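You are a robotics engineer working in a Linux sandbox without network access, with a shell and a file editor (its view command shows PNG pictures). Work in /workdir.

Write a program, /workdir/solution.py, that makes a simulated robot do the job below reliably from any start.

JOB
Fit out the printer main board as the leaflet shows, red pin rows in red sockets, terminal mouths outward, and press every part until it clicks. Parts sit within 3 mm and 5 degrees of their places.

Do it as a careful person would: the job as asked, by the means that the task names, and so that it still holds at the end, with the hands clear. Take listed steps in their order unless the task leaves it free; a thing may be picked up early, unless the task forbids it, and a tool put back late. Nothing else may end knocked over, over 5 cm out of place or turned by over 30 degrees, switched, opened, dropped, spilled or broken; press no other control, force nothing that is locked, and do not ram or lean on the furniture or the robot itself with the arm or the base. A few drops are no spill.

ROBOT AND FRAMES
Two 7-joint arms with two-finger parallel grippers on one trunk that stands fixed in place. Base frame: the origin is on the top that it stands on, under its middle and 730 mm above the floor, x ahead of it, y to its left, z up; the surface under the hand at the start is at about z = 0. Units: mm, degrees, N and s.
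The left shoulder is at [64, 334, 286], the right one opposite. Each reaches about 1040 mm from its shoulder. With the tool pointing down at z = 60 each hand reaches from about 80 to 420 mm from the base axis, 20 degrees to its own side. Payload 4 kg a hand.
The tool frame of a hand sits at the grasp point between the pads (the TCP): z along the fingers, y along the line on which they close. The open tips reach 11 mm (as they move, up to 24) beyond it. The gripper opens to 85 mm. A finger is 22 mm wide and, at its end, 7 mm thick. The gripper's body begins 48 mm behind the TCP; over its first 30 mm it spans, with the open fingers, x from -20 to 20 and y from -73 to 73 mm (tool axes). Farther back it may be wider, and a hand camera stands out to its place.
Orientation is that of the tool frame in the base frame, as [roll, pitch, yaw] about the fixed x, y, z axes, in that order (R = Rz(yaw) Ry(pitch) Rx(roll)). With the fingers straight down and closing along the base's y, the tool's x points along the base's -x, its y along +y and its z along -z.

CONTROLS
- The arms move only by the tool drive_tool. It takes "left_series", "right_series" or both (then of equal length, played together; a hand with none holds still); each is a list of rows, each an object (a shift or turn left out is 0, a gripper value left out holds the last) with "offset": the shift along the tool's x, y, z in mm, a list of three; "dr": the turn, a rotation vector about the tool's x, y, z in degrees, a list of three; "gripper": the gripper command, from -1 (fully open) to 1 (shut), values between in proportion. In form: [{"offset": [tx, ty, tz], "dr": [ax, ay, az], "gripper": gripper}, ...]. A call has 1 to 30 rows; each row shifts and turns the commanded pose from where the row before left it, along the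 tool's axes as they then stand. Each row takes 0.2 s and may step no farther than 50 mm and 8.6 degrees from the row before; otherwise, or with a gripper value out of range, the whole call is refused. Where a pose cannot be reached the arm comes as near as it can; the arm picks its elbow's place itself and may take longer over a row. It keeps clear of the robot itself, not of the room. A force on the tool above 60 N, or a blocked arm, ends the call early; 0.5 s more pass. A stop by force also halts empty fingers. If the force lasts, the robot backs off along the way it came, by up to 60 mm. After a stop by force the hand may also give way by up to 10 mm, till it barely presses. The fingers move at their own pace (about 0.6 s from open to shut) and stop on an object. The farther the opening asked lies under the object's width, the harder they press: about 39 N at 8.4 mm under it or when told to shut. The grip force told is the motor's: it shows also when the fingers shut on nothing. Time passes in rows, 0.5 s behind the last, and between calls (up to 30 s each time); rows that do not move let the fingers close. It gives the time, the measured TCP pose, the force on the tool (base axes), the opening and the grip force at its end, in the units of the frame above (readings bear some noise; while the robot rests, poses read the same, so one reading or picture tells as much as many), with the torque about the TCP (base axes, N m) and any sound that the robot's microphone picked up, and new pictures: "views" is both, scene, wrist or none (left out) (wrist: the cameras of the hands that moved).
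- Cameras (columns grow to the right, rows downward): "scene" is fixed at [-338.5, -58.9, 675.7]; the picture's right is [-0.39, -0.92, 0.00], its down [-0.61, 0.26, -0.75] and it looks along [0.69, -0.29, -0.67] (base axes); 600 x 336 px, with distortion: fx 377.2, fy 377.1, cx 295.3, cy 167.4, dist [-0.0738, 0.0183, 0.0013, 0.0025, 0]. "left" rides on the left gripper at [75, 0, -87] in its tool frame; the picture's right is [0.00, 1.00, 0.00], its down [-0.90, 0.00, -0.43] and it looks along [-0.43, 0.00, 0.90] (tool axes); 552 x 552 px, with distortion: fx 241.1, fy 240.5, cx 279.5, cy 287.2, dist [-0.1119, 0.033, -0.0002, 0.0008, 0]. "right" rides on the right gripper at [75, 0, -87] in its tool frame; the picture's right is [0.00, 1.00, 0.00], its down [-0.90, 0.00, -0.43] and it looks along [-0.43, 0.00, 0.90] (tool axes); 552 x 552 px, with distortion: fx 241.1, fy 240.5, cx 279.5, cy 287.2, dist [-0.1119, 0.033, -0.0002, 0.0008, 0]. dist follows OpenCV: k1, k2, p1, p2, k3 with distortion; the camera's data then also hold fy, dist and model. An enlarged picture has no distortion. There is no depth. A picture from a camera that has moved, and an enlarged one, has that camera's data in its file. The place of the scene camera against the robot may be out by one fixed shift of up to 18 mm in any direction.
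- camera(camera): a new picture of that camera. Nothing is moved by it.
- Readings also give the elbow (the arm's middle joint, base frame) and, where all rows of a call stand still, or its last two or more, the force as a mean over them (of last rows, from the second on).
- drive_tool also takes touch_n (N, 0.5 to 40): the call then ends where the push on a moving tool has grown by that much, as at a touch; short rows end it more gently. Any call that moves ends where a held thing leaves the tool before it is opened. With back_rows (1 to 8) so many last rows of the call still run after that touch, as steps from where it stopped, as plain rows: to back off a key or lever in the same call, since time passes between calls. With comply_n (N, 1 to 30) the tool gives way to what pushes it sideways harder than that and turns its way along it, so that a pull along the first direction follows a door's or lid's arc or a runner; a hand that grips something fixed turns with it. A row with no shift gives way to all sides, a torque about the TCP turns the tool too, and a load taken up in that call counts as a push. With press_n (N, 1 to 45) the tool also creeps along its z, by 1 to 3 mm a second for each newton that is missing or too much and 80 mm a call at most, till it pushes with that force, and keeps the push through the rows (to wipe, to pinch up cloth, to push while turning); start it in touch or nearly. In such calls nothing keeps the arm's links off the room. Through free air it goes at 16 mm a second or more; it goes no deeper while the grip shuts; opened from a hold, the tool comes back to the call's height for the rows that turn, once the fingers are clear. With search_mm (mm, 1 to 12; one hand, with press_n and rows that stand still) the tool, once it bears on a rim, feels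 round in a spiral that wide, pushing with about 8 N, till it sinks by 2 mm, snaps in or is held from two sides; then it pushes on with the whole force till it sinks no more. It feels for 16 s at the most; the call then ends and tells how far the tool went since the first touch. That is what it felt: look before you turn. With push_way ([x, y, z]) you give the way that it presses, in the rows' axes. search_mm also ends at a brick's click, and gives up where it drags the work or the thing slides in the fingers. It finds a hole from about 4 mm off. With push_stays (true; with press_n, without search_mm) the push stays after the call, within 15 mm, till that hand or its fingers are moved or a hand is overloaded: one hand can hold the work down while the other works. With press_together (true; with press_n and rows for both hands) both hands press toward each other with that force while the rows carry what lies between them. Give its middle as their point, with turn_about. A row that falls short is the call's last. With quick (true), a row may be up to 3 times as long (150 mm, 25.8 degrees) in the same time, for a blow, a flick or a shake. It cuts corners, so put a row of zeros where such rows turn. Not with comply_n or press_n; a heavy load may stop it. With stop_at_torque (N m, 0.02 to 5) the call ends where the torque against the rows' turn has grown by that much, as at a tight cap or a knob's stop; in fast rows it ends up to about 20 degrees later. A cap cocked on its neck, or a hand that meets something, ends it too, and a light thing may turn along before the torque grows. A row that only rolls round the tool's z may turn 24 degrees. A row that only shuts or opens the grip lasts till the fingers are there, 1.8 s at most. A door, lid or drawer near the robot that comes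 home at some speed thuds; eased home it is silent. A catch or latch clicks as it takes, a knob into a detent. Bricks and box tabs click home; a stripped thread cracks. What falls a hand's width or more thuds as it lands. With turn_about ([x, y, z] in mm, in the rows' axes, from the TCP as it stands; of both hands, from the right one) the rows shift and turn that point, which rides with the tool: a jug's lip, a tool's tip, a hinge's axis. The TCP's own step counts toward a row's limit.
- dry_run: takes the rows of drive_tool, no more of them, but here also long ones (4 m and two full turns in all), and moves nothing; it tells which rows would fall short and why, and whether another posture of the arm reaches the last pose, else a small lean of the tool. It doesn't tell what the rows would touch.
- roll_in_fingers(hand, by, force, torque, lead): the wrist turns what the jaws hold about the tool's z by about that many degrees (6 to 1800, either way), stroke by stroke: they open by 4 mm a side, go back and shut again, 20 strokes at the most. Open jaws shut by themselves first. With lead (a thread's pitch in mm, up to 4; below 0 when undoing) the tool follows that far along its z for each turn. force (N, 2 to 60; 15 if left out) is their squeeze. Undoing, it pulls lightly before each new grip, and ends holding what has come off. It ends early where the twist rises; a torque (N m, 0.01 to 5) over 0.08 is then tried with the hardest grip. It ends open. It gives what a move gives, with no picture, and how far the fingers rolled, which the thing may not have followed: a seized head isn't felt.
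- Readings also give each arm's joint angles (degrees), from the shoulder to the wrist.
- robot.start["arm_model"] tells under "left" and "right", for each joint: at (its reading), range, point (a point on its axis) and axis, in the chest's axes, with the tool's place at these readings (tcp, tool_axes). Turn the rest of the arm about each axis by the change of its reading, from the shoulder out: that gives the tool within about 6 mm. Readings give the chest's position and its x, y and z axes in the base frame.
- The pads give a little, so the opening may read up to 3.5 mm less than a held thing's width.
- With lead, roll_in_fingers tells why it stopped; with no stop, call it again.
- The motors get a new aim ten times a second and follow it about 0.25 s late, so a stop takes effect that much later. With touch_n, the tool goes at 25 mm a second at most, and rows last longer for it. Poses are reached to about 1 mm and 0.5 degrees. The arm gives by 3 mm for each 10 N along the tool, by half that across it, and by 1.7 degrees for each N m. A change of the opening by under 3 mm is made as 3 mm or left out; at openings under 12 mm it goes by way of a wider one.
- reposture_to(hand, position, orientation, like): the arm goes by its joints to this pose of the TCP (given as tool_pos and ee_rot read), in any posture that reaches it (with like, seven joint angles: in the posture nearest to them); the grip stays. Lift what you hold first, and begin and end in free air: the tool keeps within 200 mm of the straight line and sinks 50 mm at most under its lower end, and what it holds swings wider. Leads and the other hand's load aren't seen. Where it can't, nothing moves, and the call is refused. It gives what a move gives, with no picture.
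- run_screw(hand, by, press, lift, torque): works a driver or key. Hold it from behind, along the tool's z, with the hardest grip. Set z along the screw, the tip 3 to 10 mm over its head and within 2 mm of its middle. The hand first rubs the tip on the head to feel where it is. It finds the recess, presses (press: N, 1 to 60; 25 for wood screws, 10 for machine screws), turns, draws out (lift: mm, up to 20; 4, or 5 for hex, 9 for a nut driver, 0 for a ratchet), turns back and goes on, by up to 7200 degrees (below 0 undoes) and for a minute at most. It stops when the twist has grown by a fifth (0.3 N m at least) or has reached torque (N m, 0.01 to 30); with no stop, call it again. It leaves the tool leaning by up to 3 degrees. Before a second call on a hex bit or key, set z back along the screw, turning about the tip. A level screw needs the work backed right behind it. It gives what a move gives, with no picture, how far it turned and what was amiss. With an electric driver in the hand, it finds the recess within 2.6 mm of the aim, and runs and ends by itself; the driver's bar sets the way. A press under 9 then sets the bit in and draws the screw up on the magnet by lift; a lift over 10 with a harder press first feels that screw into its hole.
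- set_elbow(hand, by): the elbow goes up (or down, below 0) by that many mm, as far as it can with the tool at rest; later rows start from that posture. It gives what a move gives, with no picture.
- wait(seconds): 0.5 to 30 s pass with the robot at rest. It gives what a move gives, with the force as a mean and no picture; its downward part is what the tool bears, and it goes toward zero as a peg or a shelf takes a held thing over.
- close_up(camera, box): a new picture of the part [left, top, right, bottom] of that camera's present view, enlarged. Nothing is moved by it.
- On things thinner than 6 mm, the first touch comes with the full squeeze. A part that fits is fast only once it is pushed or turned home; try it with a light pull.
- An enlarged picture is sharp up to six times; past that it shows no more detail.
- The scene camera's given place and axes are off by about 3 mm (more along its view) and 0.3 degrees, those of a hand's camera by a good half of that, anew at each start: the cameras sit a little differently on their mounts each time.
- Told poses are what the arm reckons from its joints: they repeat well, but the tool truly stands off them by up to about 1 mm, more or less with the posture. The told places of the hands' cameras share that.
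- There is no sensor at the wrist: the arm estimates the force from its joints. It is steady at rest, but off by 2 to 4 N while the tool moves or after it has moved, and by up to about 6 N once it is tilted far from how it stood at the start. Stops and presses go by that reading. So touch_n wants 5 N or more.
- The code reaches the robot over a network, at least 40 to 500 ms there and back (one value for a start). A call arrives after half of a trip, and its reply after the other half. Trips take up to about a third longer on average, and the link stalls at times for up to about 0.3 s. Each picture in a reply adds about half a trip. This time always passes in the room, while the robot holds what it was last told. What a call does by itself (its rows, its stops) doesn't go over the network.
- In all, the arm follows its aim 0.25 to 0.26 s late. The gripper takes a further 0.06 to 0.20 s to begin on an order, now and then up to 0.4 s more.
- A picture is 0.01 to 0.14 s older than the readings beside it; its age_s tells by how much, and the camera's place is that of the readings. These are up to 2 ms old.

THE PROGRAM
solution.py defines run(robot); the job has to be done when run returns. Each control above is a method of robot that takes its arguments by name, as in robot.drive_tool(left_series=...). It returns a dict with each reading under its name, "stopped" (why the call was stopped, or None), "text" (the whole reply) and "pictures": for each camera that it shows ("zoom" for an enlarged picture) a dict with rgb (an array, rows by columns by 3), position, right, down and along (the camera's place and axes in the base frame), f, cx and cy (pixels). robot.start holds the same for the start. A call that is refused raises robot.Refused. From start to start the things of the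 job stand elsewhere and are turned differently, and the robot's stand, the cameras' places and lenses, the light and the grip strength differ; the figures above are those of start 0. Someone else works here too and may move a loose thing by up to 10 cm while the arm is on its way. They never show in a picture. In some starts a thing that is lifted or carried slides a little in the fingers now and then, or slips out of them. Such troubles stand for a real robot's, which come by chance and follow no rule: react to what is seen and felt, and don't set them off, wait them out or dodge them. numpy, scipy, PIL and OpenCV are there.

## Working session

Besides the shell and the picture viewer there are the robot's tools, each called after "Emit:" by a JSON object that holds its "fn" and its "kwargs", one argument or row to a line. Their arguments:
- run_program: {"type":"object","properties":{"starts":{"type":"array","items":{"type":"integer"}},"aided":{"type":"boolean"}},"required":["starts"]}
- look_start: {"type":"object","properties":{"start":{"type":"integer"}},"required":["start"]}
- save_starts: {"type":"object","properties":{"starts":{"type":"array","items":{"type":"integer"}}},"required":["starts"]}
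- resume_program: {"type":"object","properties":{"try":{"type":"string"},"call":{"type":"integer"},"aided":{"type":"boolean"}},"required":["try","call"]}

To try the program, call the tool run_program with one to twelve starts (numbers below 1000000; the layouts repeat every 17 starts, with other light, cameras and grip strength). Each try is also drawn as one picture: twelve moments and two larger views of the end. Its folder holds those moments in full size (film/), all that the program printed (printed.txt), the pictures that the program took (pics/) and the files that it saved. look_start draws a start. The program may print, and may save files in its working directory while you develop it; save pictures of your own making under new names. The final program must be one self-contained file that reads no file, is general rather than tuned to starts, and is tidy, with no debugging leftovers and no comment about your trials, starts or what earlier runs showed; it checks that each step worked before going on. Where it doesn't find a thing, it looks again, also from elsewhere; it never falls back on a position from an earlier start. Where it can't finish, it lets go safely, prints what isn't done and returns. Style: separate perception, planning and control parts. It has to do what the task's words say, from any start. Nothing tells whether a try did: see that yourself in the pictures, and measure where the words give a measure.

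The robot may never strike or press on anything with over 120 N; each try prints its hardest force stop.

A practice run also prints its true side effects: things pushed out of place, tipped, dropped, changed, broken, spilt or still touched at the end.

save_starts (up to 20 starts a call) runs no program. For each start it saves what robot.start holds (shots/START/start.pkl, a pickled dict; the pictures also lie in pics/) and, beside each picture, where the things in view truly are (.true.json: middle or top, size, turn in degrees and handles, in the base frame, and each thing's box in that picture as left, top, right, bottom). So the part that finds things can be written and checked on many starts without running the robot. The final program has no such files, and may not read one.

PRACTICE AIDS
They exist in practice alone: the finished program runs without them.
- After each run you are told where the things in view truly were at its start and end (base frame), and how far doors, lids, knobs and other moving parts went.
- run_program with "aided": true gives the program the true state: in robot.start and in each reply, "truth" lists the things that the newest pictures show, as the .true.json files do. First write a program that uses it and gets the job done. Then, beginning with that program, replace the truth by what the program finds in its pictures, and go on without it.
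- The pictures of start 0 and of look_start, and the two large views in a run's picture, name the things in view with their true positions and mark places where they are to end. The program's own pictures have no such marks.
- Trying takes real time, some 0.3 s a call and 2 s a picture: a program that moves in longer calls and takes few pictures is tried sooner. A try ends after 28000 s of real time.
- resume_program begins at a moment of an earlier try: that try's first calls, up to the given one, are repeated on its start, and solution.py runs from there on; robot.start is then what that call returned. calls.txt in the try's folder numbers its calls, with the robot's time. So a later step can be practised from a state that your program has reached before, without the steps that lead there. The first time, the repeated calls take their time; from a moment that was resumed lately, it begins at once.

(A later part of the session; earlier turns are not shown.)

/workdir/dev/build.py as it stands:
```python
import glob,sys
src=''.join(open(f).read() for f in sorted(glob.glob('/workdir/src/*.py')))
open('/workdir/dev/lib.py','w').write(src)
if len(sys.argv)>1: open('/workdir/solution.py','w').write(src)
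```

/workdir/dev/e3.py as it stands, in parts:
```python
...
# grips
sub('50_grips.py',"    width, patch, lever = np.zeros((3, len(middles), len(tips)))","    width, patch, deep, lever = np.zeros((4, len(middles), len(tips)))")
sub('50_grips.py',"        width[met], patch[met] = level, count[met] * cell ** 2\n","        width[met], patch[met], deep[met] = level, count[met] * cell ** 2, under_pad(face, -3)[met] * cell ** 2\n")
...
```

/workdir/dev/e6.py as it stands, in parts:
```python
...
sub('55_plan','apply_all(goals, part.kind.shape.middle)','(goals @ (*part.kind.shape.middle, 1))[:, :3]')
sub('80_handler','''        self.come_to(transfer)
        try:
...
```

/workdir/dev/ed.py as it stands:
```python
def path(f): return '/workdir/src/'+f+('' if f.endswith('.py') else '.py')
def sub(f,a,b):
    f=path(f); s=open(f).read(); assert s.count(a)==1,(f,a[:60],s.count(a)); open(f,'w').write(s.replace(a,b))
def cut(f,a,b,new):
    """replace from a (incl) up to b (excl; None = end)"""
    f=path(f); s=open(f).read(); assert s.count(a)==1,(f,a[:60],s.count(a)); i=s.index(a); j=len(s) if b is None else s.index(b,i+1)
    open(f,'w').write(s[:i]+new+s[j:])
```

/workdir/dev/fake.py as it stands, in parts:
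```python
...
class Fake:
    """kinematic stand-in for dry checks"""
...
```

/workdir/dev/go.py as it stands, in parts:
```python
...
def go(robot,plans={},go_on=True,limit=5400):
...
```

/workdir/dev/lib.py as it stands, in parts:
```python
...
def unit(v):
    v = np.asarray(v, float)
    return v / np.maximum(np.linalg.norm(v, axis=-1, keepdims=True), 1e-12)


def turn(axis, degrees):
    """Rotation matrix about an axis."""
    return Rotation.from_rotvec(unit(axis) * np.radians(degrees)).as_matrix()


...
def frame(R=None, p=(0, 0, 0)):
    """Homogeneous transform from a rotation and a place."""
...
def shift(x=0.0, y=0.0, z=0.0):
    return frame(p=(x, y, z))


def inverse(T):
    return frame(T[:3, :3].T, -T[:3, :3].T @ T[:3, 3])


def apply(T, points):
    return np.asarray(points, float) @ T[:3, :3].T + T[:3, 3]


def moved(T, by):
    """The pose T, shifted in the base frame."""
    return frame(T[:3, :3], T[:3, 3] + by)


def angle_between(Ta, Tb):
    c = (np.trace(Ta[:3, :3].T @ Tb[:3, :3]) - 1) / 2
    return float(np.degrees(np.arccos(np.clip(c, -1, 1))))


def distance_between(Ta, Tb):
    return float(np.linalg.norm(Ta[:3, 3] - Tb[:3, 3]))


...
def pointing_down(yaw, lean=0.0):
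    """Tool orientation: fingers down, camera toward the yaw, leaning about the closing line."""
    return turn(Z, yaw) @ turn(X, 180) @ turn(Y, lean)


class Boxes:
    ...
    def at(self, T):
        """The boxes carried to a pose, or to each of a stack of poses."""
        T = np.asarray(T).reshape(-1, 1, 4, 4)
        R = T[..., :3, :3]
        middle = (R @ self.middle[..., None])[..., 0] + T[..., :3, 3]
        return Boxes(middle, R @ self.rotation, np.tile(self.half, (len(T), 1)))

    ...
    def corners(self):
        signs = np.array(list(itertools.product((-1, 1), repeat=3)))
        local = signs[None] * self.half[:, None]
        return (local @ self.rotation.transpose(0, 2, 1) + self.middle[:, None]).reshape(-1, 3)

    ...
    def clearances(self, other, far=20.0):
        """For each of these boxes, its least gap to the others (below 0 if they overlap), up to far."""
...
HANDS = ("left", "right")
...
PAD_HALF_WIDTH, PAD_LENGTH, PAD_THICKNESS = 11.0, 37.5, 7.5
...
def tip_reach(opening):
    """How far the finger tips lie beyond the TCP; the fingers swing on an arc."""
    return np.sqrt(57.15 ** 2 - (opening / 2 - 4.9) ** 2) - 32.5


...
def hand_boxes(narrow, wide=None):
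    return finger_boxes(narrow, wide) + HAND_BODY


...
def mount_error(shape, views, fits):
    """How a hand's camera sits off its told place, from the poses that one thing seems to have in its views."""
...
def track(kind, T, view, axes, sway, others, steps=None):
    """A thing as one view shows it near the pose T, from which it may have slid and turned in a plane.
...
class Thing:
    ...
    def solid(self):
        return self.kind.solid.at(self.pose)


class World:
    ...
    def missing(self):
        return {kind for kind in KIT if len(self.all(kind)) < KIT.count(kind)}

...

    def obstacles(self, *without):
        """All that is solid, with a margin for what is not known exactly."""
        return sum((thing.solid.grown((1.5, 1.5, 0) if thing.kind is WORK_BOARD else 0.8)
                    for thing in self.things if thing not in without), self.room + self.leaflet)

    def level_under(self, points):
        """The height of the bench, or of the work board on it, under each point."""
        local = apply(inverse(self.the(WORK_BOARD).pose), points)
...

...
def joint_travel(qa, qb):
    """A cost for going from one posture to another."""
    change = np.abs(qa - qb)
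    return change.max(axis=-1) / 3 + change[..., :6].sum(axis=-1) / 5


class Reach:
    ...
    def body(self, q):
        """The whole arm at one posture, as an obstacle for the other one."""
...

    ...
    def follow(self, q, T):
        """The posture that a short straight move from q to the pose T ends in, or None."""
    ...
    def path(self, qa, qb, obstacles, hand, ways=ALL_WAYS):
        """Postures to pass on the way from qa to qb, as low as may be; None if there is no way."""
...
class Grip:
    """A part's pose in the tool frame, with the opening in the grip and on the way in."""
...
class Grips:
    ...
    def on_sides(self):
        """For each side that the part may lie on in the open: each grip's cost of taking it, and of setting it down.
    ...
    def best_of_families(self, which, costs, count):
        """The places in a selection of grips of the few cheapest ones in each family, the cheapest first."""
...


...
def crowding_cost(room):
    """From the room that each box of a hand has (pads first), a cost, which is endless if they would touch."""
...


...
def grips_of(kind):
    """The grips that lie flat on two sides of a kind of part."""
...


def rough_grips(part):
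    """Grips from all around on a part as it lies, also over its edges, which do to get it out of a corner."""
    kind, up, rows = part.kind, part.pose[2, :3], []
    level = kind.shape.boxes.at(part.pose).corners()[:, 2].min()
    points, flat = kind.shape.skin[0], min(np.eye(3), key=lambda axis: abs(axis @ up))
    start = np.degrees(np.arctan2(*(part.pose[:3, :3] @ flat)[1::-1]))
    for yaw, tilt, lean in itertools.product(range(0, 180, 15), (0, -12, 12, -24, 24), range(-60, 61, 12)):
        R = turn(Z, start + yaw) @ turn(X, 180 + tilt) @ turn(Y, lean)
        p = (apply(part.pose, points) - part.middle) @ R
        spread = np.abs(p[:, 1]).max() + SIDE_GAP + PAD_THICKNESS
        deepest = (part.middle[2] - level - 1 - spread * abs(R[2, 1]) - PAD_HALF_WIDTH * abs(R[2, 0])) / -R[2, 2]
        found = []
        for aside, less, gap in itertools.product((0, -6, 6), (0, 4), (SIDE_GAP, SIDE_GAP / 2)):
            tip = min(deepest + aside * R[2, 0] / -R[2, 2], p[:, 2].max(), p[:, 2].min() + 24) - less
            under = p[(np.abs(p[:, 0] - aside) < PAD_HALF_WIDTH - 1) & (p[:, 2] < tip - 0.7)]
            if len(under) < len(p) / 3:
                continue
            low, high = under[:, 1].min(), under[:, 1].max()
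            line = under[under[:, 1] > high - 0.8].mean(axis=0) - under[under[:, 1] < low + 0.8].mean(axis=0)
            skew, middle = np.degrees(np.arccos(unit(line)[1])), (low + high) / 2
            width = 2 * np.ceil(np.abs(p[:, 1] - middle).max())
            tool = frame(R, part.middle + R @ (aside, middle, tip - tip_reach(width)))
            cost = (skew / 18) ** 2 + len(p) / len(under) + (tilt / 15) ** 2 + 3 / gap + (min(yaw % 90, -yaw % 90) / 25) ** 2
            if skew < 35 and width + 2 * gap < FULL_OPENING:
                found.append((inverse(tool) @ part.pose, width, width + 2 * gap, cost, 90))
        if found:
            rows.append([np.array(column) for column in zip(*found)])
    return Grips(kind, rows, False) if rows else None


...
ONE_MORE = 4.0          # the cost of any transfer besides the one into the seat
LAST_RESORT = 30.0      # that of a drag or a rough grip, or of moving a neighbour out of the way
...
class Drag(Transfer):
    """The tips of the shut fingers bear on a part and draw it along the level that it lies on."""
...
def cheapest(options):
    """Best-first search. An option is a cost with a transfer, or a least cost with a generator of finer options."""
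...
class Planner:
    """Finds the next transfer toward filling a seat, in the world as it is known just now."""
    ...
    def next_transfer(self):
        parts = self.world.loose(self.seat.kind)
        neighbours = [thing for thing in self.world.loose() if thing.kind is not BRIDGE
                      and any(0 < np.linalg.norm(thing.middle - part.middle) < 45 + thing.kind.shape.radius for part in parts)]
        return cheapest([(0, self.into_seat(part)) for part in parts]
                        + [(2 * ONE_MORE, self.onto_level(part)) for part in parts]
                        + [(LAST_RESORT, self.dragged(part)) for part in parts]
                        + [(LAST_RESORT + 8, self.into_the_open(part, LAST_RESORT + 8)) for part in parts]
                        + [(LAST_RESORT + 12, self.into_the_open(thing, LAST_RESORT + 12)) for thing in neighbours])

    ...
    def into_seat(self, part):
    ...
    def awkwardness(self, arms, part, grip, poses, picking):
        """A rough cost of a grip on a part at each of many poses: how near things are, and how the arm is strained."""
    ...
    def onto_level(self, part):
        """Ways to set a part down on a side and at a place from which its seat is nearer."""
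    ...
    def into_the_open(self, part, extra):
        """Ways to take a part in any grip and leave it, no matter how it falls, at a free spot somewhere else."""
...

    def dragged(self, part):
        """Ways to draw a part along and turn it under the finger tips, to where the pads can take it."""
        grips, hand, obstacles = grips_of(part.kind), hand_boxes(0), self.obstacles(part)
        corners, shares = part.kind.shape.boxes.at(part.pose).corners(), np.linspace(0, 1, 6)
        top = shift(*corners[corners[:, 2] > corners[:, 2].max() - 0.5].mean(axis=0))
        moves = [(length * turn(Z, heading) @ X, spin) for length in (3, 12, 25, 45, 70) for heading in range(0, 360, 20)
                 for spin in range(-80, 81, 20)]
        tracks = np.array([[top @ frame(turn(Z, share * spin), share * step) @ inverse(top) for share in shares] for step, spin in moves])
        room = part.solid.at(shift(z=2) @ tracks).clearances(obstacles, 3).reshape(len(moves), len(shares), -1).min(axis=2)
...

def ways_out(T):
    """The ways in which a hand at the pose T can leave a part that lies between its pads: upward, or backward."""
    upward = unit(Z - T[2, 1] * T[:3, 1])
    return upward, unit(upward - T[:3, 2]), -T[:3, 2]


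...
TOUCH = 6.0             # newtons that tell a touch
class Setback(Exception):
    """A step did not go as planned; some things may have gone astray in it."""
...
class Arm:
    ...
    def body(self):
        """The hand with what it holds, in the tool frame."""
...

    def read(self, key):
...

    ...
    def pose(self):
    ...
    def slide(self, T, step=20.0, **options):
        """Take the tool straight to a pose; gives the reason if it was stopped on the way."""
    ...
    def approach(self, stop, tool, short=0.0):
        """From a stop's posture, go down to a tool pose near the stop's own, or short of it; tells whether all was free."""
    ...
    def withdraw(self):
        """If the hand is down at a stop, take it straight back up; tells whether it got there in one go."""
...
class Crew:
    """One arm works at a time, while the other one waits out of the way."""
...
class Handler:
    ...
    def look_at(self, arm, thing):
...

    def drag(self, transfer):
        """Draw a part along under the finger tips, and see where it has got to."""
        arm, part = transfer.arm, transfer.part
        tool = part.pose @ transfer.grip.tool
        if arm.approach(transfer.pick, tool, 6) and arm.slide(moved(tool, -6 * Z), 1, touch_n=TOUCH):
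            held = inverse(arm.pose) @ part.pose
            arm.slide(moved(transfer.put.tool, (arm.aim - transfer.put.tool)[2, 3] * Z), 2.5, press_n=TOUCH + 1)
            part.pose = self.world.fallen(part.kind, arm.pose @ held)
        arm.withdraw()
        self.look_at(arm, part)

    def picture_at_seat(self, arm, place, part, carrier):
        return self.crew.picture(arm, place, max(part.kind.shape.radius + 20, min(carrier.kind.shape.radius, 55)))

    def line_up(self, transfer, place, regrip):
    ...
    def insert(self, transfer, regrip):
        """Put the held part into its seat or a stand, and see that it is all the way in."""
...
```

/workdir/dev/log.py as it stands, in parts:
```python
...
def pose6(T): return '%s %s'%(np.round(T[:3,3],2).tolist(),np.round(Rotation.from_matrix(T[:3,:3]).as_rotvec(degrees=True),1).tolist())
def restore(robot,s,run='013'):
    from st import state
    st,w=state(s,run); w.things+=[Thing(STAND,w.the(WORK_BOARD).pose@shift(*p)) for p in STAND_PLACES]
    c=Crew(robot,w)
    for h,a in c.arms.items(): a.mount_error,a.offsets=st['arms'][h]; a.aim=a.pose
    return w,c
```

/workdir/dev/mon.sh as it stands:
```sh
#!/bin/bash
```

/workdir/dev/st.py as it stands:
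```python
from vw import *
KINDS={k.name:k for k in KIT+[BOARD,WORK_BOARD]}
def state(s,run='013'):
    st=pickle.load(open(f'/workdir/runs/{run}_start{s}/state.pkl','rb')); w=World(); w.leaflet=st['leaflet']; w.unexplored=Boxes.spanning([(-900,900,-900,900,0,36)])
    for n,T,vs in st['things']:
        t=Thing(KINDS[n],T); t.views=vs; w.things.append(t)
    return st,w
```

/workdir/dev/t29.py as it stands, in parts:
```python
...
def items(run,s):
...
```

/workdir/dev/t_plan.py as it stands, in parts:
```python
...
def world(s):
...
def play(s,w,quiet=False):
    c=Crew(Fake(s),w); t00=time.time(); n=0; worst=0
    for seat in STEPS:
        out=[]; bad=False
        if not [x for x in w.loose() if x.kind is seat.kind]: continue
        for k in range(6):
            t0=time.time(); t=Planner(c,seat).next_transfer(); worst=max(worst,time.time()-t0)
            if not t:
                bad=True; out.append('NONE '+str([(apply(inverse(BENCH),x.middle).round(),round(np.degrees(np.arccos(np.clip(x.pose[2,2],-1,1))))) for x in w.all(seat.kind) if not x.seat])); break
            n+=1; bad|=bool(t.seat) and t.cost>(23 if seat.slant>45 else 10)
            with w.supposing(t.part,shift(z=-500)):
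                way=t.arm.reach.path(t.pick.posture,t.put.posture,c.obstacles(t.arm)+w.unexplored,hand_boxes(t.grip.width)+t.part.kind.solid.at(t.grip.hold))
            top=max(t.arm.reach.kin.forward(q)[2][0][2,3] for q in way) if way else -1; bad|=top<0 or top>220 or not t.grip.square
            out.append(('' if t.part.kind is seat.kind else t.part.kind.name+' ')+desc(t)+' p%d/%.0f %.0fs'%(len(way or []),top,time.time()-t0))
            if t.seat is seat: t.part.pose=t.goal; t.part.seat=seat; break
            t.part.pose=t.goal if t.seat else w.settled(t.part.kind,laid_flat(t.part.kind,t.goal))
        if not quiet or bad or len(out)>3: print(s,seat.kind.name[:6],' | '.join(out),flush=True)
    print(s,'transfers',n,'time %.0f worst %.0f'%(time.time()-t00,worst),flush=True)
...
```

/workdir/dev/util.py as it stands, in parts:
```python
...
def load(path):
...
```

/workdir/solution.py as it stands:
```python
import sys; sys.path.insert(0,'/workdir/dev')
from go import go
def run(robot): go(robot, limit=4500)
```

```bash
cd /workdir/dev && cat > e7.py <<'E'
from ed import *
cut('55_plan','    def dragged(self, part):','def ways_out(T):','''    def dragged(self, part, extra):
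        """Ways to draw a part along and turn it under the finger tips, to where the pads can take it."""
        grips, hand, obstacles = grips_of(part.kind), hand_boxes(0), self.obstacles(part)
        top = shift(*part.kind.body.at(part.pose).corners()[:, :2].mean(axis=0), part.solid.corners()[:, 2].max())
        moves = list(itertools.product((3, 12, 25, 45, 70), range(0, 360, 20), range(-80, 81, 20)))
        tracks = np.array([[top @ frame(turn(Z, share * spin), share * length * turn(Z, heading) @ X) @ inverse(top)
                            for share in np.linspace(0, 1, 6)] for length, heading, spin in moves])
        room = part.solid.at(shift(z=2) @ tracks).clearances(obstacles, 3).reshape(*tracks.shape[:2], -1).min(axis=2)
        stays_level = self.world.level_under((tracks[:, -1] @ top)[:, :3, 3]) == self.world.level_under(top[:3, 3])
        free = stays_level & (room.min(axis=1) > np.minimum(room[:, 0], 1) - 1.5)
        tracks, costs = tracks[free], extra + np.abs(moves)[free] @ (1 / 50, 0, 1 / 60)
        taking = grips.costs + grips.on_sides[np.argmax(np.array(part.kind.rests) @ part.pose[2, :3])][0]
        costs += np.min([taking[i] + self.awkwardness(self.arms, part, grips[i], tracks[:, -1] @ part.pose, True)
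                         for i in grips.best_of_families(grips.every, taking, 1)[:24]], axis=0)

        def by_track(track, least):
            for yaw, lean in itertools.product(range(0, 360, 15), (0, 18, -18, 32, -32)):
                tool = top @ on_finger_tips(yaw, lean)
                room = hand.at(track @ tool).clearances(obstacles, 6).reshape(len(track), -1) + 1.5
                cost = least + crowding_cost(room).max() / 2 + abs(lean) / 15
                for arm in self.arms:
                    yield cost, by_arm(arm, tool, track[-1], cost)

        def by_arm(arm, tool, move, cost):
            pick = self.stop(arm, tool, hand, part, [Z])
            put = pick and self.stop(arm, move @ tool, hand, part, [Z], pick.posture)
            if put and arm.reach.follow(pick.posture, moved(put.tool, pick.height * Z)) is not None:
                drag = Drag(arm, part, Grip(inverse(tool) @ part.pose, 0, 0, False), pick, put, move @ part.pose, cost)
                yield drag.cost, drag

        for i in np.argsort(costs)[:12]:
            yield costs[i], by_track(tracks[i], costs[i])

    def press_stop(self, part, point):
        """An arm and a stop for pressing a point of a part home with the tips of the shut fingers; None if there is none."""
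        options, hand = [], hand_boxes(0)
        for yaw, lean, arm in itertools.product(range(0, 360, 90), (0, 15, -15), self.arms):
            T = part.pose @ shift(*point) @ on_finger_tips(yaw, lean)
            cost = crowding_cost(hand.at(T).clearances(self.obstacles(part), 6)[None])[0] + abs(lean) / 5
            stop = np.isfinite(cost) and self.stop(arm, T, hand, part, [part.pose[:3, 2]])
            if stop:
                options.append((cost + stop.cost + joint_travel(stop.posture, arm.posture), arm, stop))
        return min(options, key=lambda option: option[0])[1:] if options else None


def on_finger_tips(yaw, lean):
    """The tool pose in which the tips of the shut fingers bear on the origin from above: flat, or with an edge if they lean."""
    return frame(pointing_down(yaw, lean)) @ shift(PAD_HALF_WIDTH * np.sign(-lean), 0, -tip_reach(0))


''')
cut('55_plan','        return cheapest([(0, self.into_seat','    def obstacles(self, *without):','''        drag_cost = LAST_RESORT + 4 + ONE_MORE * sum(isinstance(failure, Drag) for failure in self.failures)
        return cheapest([(0, self.into_seat(part)) for part in parts]
                        + [(2 * ONE_MORE, self.onto_level(part)) for part in parts]
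                        + [(LAST_RESORT, self.into_the_open(part, LAST_RESORT)) for part in parts]
                        + [(drag_cost, self.dragged(part, drag_cost)) for part in parts]
                        + [(LAST_RESORT + 16, self.into_the_open(thing, LAST_RESORT + 16)) for thing in neighbours])

''')
sub('50_grips','''            line = under[under[:, 1] > high - 0.8].mean(axis=0) - under[under[:, 1] < low + 0.8].mean(axis=0)
            skew, middle = np.degrees(np.arccos(unit(line)[1])), (low + high) / 2
''','''            ends = under[under[:, 1] > high - 0.8], under[under[:, 1] < low + 0.8]
            if min((end @ R[2]).max() for end in ends) + part.middle[2] < level + 2.8:
                continue        # a pad would ride up over so low an edge
            skew, middle = np.degrees(np.arccos(unit(ends[0].mean(axis=0) - ends[1].mean(axis=0))[1])), (low + high) / 2
''')
cut('80_handler','    def drag(self, transfer):','    def picture_at_seat(self','''    def drag(self, transfer):
        """Draw a part along under the finger tips, and see that it has come along."""
        arm, part, before = transfer.arm, transfer.part, transfer.part.pose
        tool = part.pose @ transfer.grip.tool
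        if arm.approach(transfer.pick, tool, 6) and arm.slide(moved(tool, -6 * Z), 1, touch_n=TOUCH):
            level = moved(transfer.put.tool, (arm.aim - transfer.put.tool)[2, 3] * Z)
            arm.slide(level, 2.5, press_n=TOUCH + 1, push_way=(-level[2, :3]).tolist())
            part.pose = transfer.goal
        arm.withdraw()
        self.look_at(arm, part)
        if distance_between(before, part.pose) < 2 and angle_between(before, part.pose) < 8:
            raise Setback(f"the {part.kind.name} did not come along with the finger tips")

''')
E
python3 e7.py; python3 build.py; export OMP_NUM_THREADS=1; (python3 t_plan.py q 2 4 9 > a.txt 2>&1 & python3 t_plan.py q 11 15 14 > b.txt 2>&1; wait); cat a.txt b.txt
```

```text
2 yellow orange terminal t90 l ROUGH tl0 w22 s90 -12>-12 [513 -28] c51.2 p1/80 5s | NONE [(array([ 458., -134.,    2.]), 87)]
2 transfers 23 time 34 worst 5
4 steppe t104 l ROUGH tl-0 w30 s107 12>12 [102  92] c36.3 p1/80 4s | t104 l w13 s45 59>-45 [151  86] c15.4 p4/129 1s | t0 l w13 s0 -0>0 board c2.9 p2/120 0s
4 red fu t87 r DRAG 25mm 0deg w0 s87 -0>-0 [499 104] c39.5 p0/-1 8s | t87 r w19 s82 4>-2 [543   5] c25.5 p1/79 1s | t87 r w19 s23 64>-23 board c12.8 p3/90 0s
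4 yellow t87 r w19 s30 57>-30 stand c23.0 p2/90 0s | t0 l w5 s8 8>8 board c3.8 p3/120 0s
4 transfers 26 time 41 worst 13
9 steppe t104 l ROUGH tl-0 w28 s104 -0>-0 [166  89] c37.6 p1/78 3s | t104 l w20 s105 -1>-1 [205  90] c23.0 p1/80 1s | t104 l w20 s68 -37>62 [121  80] c14.3 p2/131 1s | t0 l w13 s0 -0>-0 board c2.9 p2/120 0s
9 transfers 27 time 25 worst 3
11 yellow green terminal t90 l ROUGH tl0 w24 s102 -12>-12 [479 -29] c51.8 p1/80 4s | NONE [(array([ 416., -124.,    2.]), 87)]
11 transfers 22 time 29 worst 4
15 red fu NONE [(array([444., 124.,   2.]), 87)]
15 transfers 21 time 19 worst 3
14 steppe t68 l ROUGH tl-0 w26 s68 -0>-0 [167 126] c36.0 p1/78 2s | t104 l w20 s60 -44>54 [135  79] c11.9 p3/90 1s | t0 l w13 s0 0>-0 board c2.8 p2/120 0s
14 yellow t87 r w19 s45 42>-45 stand c25.9 p4/109 0s | t0 r w5 s0 -0>0 board c3.7 p2/120 0s
14 transfers 22 time 18 worst 2
```

```bash
cd /workdir/dev && cat > t31.py <<'E'
from top import *
for s,kind in ((2,YELLOW_FUSE),(11,YELLOW_FUSE),(15,RED_FUSE)):
    w=world(s); c=Crew(Fake(s),w); p=w.all(kind)[0]; P=Planner(c,[x for x in STEPS if x.kind is kind][0])
    g=P.dragged(p,0); L=list(g); fr=None
    print(s,[round(float(x[0]),1) for x in L])
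    for cost,o in L[:4]:
        loc=o.gi_frame.f_locals; tr=loc['track'][-1]; mv=apply(tr,p.middle)-p.middle
        oo=list(o); fin=[x for x in oo if np.isfinite(x[0])]; n=[0,0,0]
        for x in fin:
            l=x[1].gi_frame.f_locals; arm,tool=l['arm'],l['tool']
            pick=P.stop(arm,tool,hand_boxes(0),p,[Z]); put=pick and P.stop(arm,tr@tool,hand_boxes(0),p,[Z],pick.posture)
            n[0]+=bool(pick); n[1]+=bool(put); n[2]+=bool(put and arm.reach.follow(pick.posture,moved(put.tool,pick.height*Z)) is not None)
        print('  ',(mv@BENCH[:3,:3]).round(),round(np.degrees(np.arctan2(tr[1,0],tr[0,0]))),len(oo),len(fin),n)
E
OMP_NUM_THREADS=1 python3 t31.py
```

```text
2 [6.4, 6.5, 6.5, 6.5, 6.6, 6.6, 6.6, 6.6, 6.7, 6.7, 6.8, 6.8]
   [-43.  -1.   0.] -40 240 34 [0, 0, 0]
   [-18. -18.   0.] 0 240 48 [0, 0, 0]
   [-8. -8.  0.] 0 240 48 [0, 0, 0]
   [-42.   0.   0.] -60 240 34 [0, 0, 0]
11 [4.5, 4.8, 4.8, 4.8, 4.8, 4.8, 4.9, 4.9, 4.9, 4.9, 4.9, 4.9]
   [ -2. -25.   0.] 0 240 10 [0, 0, 0]
   [ -8. -13.   0.] -40 240 6 [0, 0, 0]
   [ -4. -15.   0.] -40 240 6 [0, 0, 0]
   [-11. -11.   0.] -40 240 6 [0, 0, 0]
15 [6.9, 6.9, inf, inf, inf, inf, inf, inf, inf, inf, inf, inf]
   [-28.   3.   0.] -60 240 0 [0, 0, 0]
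   [-14.   4.   0.] -60 240 0 [0, 0, 0]
   [-0. -0.  0.] -40 240 0 [0, 0, 0]
   [1. 1. 0.] -20 240 0 [0, 0, 0]
```

```bash
cd /workdir/dev && sed -i 's/np.sign(-lean), 0, -tip_reach/np.sign(lean), 0, -tip_reach/' ../src/55_plan.py && python3 build.py && OMP_NUM_THREADS=1 python3 t31.py
```

```text
2 [6.4, 6.5, 6.5, 6.5, 6.6, 6.6, 6.6, 6.6, 6.7, 6.7, 6.8, 6.8]
   [-43.  -1.   0.] -40 240 156 [54, 25, 23]
   [-18. -18.   0.] 0 240 200 [56, 44, 44]
   [-8. -8.  0.] 0 240 204 [56, 50, 50]
   [-42.   0.   0.] -60 240 148 [52, 18, 11]
11 [4.5, 4.8, 4.8, 4.8, 4.8, 4.8, 4.9, 4.9, 4.9, 4.9, 4.9, 4.9]
   [ -2. -25.   0.] 0 240 110 [35, 23, 23]
   [ -8. -13.   0.] -40 240 106 [35, 19, 18]
   [ -4. -15.   0.] -40 240 106 [35, 19, 17]
   [-11. -11.   0.] -40 240 106 [35, 19, 18]
15 [6.9, 6.9, inf, inf, inf, inf, inf, inf, inf, inf, inf, inf]
   [-28.   3.   0.] -60 240 0 [0, 0, 0]
   [-14.   4.   0.] -60 240 0 [0, 0, 0]
   [-0. -0.  0.] -40 240 0 [0, 0, 0]
   [1. 1. 0.] -20 240 0 [0, 0, 0]
```

```bash
cd /workdir/dev && cat > t33.py <<'E'
from top import *
s,kind=15,RED_FUSE
w=world(s); c=Crew(Fake(s),w); p=w.all(kind)[0]; P=Planner(c,[x for x in STEPS if x.kind is kind][0])
L=list(P.dragged(p,0)); hand=hand_boxes(0); np.set_printoptions(precision=1)
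tp=shift(*p.kind.body.at(p.pose).corners()[:, :2].mean(axis=0), p.solid.corners()[:, 2].max()); print(apply(inverse(BENCH),tp[:3,3]))
for cost,o in L[:2]:
    track=o.gi_frame.f_locals['track']; res=[]
    for yaw,lean in itertools.product(range(0,360,15),(0,18,-18,32,-32)):
        tool=tp@on_finger_tips(yaw,lean); B=hand.at(track@tool)
        rs=[B.clearances(o,6).reshape(6,-1) for o in (w.leaflet,w.obstacles(p)[len(w.room+w.leaflet):])]
        room=B.clearances(P.obstacles(p),6).reshape(6,-1)
        res.append((min(room[:,:2].min()-0.3,room[:,2:].min()-1.5),yaw,lean,[ (r.min(axis=1),r.min(axis=0).argmin()) for r in rs]))
    for r in sorted(res,key=lambda r:-r[0])[:3]: print(r)
E
OMP_NUM_THREADS=1 python3 t33.py
```

```text
[439.3 126.1   5.4]
(np.float64(-2.903120148832147), 60, 32, [(array([ 1.4,  1.2, -0.2, -1.8, -2.6, -2.6]), np.int64(1)), (array([ 5. , -0.3,  0.6,  6. ,  6. ,  2.7]), np.int64(12))])
(np.float64(-3.8978586722880877), 240, -32, [(array([ 1.4,  1.2, -0.2, -1.8, -2.6, -2.6]), np.int64(0)), (array([ 4.3, -2.4, -0.5,  6. ,  6. ,  2.7]), np.int64(13))])
(np.float64(-4.017327417660822), 90, 32, [(array([ 2.9,  0.7, -0.7, -1.4, -1.8, -3.7]), np.int64(1)), (array([ 4.2,  6. ,  5. , -0.3,  0.2,  6. ]), np.int64(12))])
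(np.float64(-3.4766605860669513), 60, 32, [(array([ 1.4,  1. , -0.5, -2.1, -3. , -3.2]), np.int64(1)), (array([ 5. , -0.3, -0.3,  6. ,  6. ,  5.1]), np.int64(12))])
(np.float64(-4.092338070059863), 240, -32, [(array([ 1.4,  1. , -0.5, -2.1, -3. , -3.2]), np.int64(0)), (array([ 4.3, -2.4, -2.6,  6. ,  6. ,  5.1]), np.int64(13))])
(np.float64(-4.531200624468454), 105, 32, [(array([-3. ,  2.1, -0.4, -2.1, -3.1, -3.3]), np.int64(0)), (array([-1.5,  3.2,  6. ,  6. , -0.3, -0.3]), np.int64(9))])
```

```bash
cd /workdir/dev && cat > e8.py <<'E'
from ed import *
sub('55_plan','for share in np.linspace(0, 1, 6)] for length','for share in np.linspace(0, 1, 7)] for length')
sub('55_plan','''        for i in np.argsort(costs)[:12]:
            yield costs[i], by_track(tracks[i], costs[i])
''','''        for i, strokes in itertools.product(np.argsort(costs)[:12], (1, 2, 3)):
            cost = costs[i] + ONE_MORE * (strokes - 1)
            yield cost, by_track(tracks[i, :1 + 6 // strokes], cost)
''')
sub('55_plan','''"""Ways to draw a part along and turn it under the finger tips, to where the pads can take it."""''','''"""Ways to draw a part along and turn it under the finger tips, in one stroke or more, to where the pads can take it."""''')
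E
python3 e8.py; python3 build.py; sed -i 's/for k in range(6):/for k in range(8):/' t_plan.py; export OMP_NUM_THREADS=1; (python3 t_plan.py q 2 11 > a.txt 2>&1 & python3 t_plan.py q 15 > b.txt 2>&1; wait); cat a.txt b.txt
```

```text
2 yellow t87 l DRAG 25mm 0deg w0 s93 -18>-18 [ 431 -150] c42.0 p1/82 5s | t87 r w19 s30 57>-30 stand c21.8 p3/90 0s | t0 l w5 s8 8>8 board c3.8 p3/120 0s
2 transfers 26 time 35 worst 6
11 yellow t87 l DRAG 25mm 0deg w0 s84 -18>-18 [ 423 -153] c40.0 p1/82 3s | t87 r w19 s120 -33>-27 [560 -70] c39.0 p2/90 4s | t87 r w19 s23 64>-23 stand c20.4 p3/90 0s | t0 r w5 s0 -0>-0 board c3.3 p3/91 0s
11 transfers 26 time 27 worst 4
15 red fu t87 l DRAG 12mm 30deg w0 s87 -0>-0 [436 117] c45.5 p1/80 2s | t87 l DRAG 3mm 40deg w0 s87 -0>-0 [426 112] c39.9 p1/80 2s | t87 l w19 s90 -3>3 [182  31] c26.4 p2/90 1s | t87 l w19 s23 64>-22 board c12.1 p4/120 0s
15 transfers 26 time 30 worst 3
```

```bash
cd /workdir/dev && python3 - <<'E'
s=open('log.py').read()
i=s.index('def restore(')
s=s[:i]+'''def restore(robot,s):
    from st import state
    from t_plan import world
    w=world(s); c=Crew(robot,w)
    if s==9: errs={h:e[0] for h,e in state(9)[0]['arms'].items()}
    else:
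        cal={**pickle.load(open('/workdir/dev/cal_0.pkl','rb')),**pickle.load(open('/workdir/dev/cal_8.pkl','rb'))}; errs={h:cal[s,h][0] for h in HANDS}
    for h,a in c.arms.items(): a.mount_error=errs[h]
    return w,c
'''
open('log.py','w').write(s)
E
cat > ../solution.py <<'E'
import sys; sys.path.insert(0,'/workdir/dev')
from go import go
END=[8,9,10,11]
def run(robot): go(robot, plans={2:[7,9,10,11],11:[7,9,10,11],15:[6,8,10,11],4:[6,7,9],0:[7]+END,6:[7]+END,16:[7]+END,13:END,9:END,14:[7]+END,1:END,7:END}, limit=3600)
E
python3 - <<'E'
from log import *
from fake import Fake
for s in (2,11,15,4,0,6,16,13,9,14,1,7):
    w,c=restore(Fake(s),s); print(s,len(w.things),[k.name for k in w.missing()],c.arms['left'].mount_error[:3,3])
E
(nohup bash mon.sh >/dev/null 2>&1 &)
```

```text
2 16 [] [-1.37 -1.3   0.15]
11 16 [] [ 0.03  0.12 -1.05]
15 16 [] [-0.52  0.19  2.57]
4 15 ['stepper driver'] [-0.34 -0.51 -0.16]
0 16 [] [-0.14  0.89 -0.62]
6 16 [] [-0.65  0.36  1.69]
16 15 ['radio module'] [ 0.57 -1.53 -1.2 ]
13 15 ['stepper driver'] [-0.87  1.09  0.73]
9 16 [] [ 0.32 -0.39 -2.71]
14 15 ['radio module'] [-0.71 -0.42  1.08]
1 16 [] [-2.77  0.06 -3.86]
7 15 ['stepper driver'] [0.39 1.49 0.69]
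```

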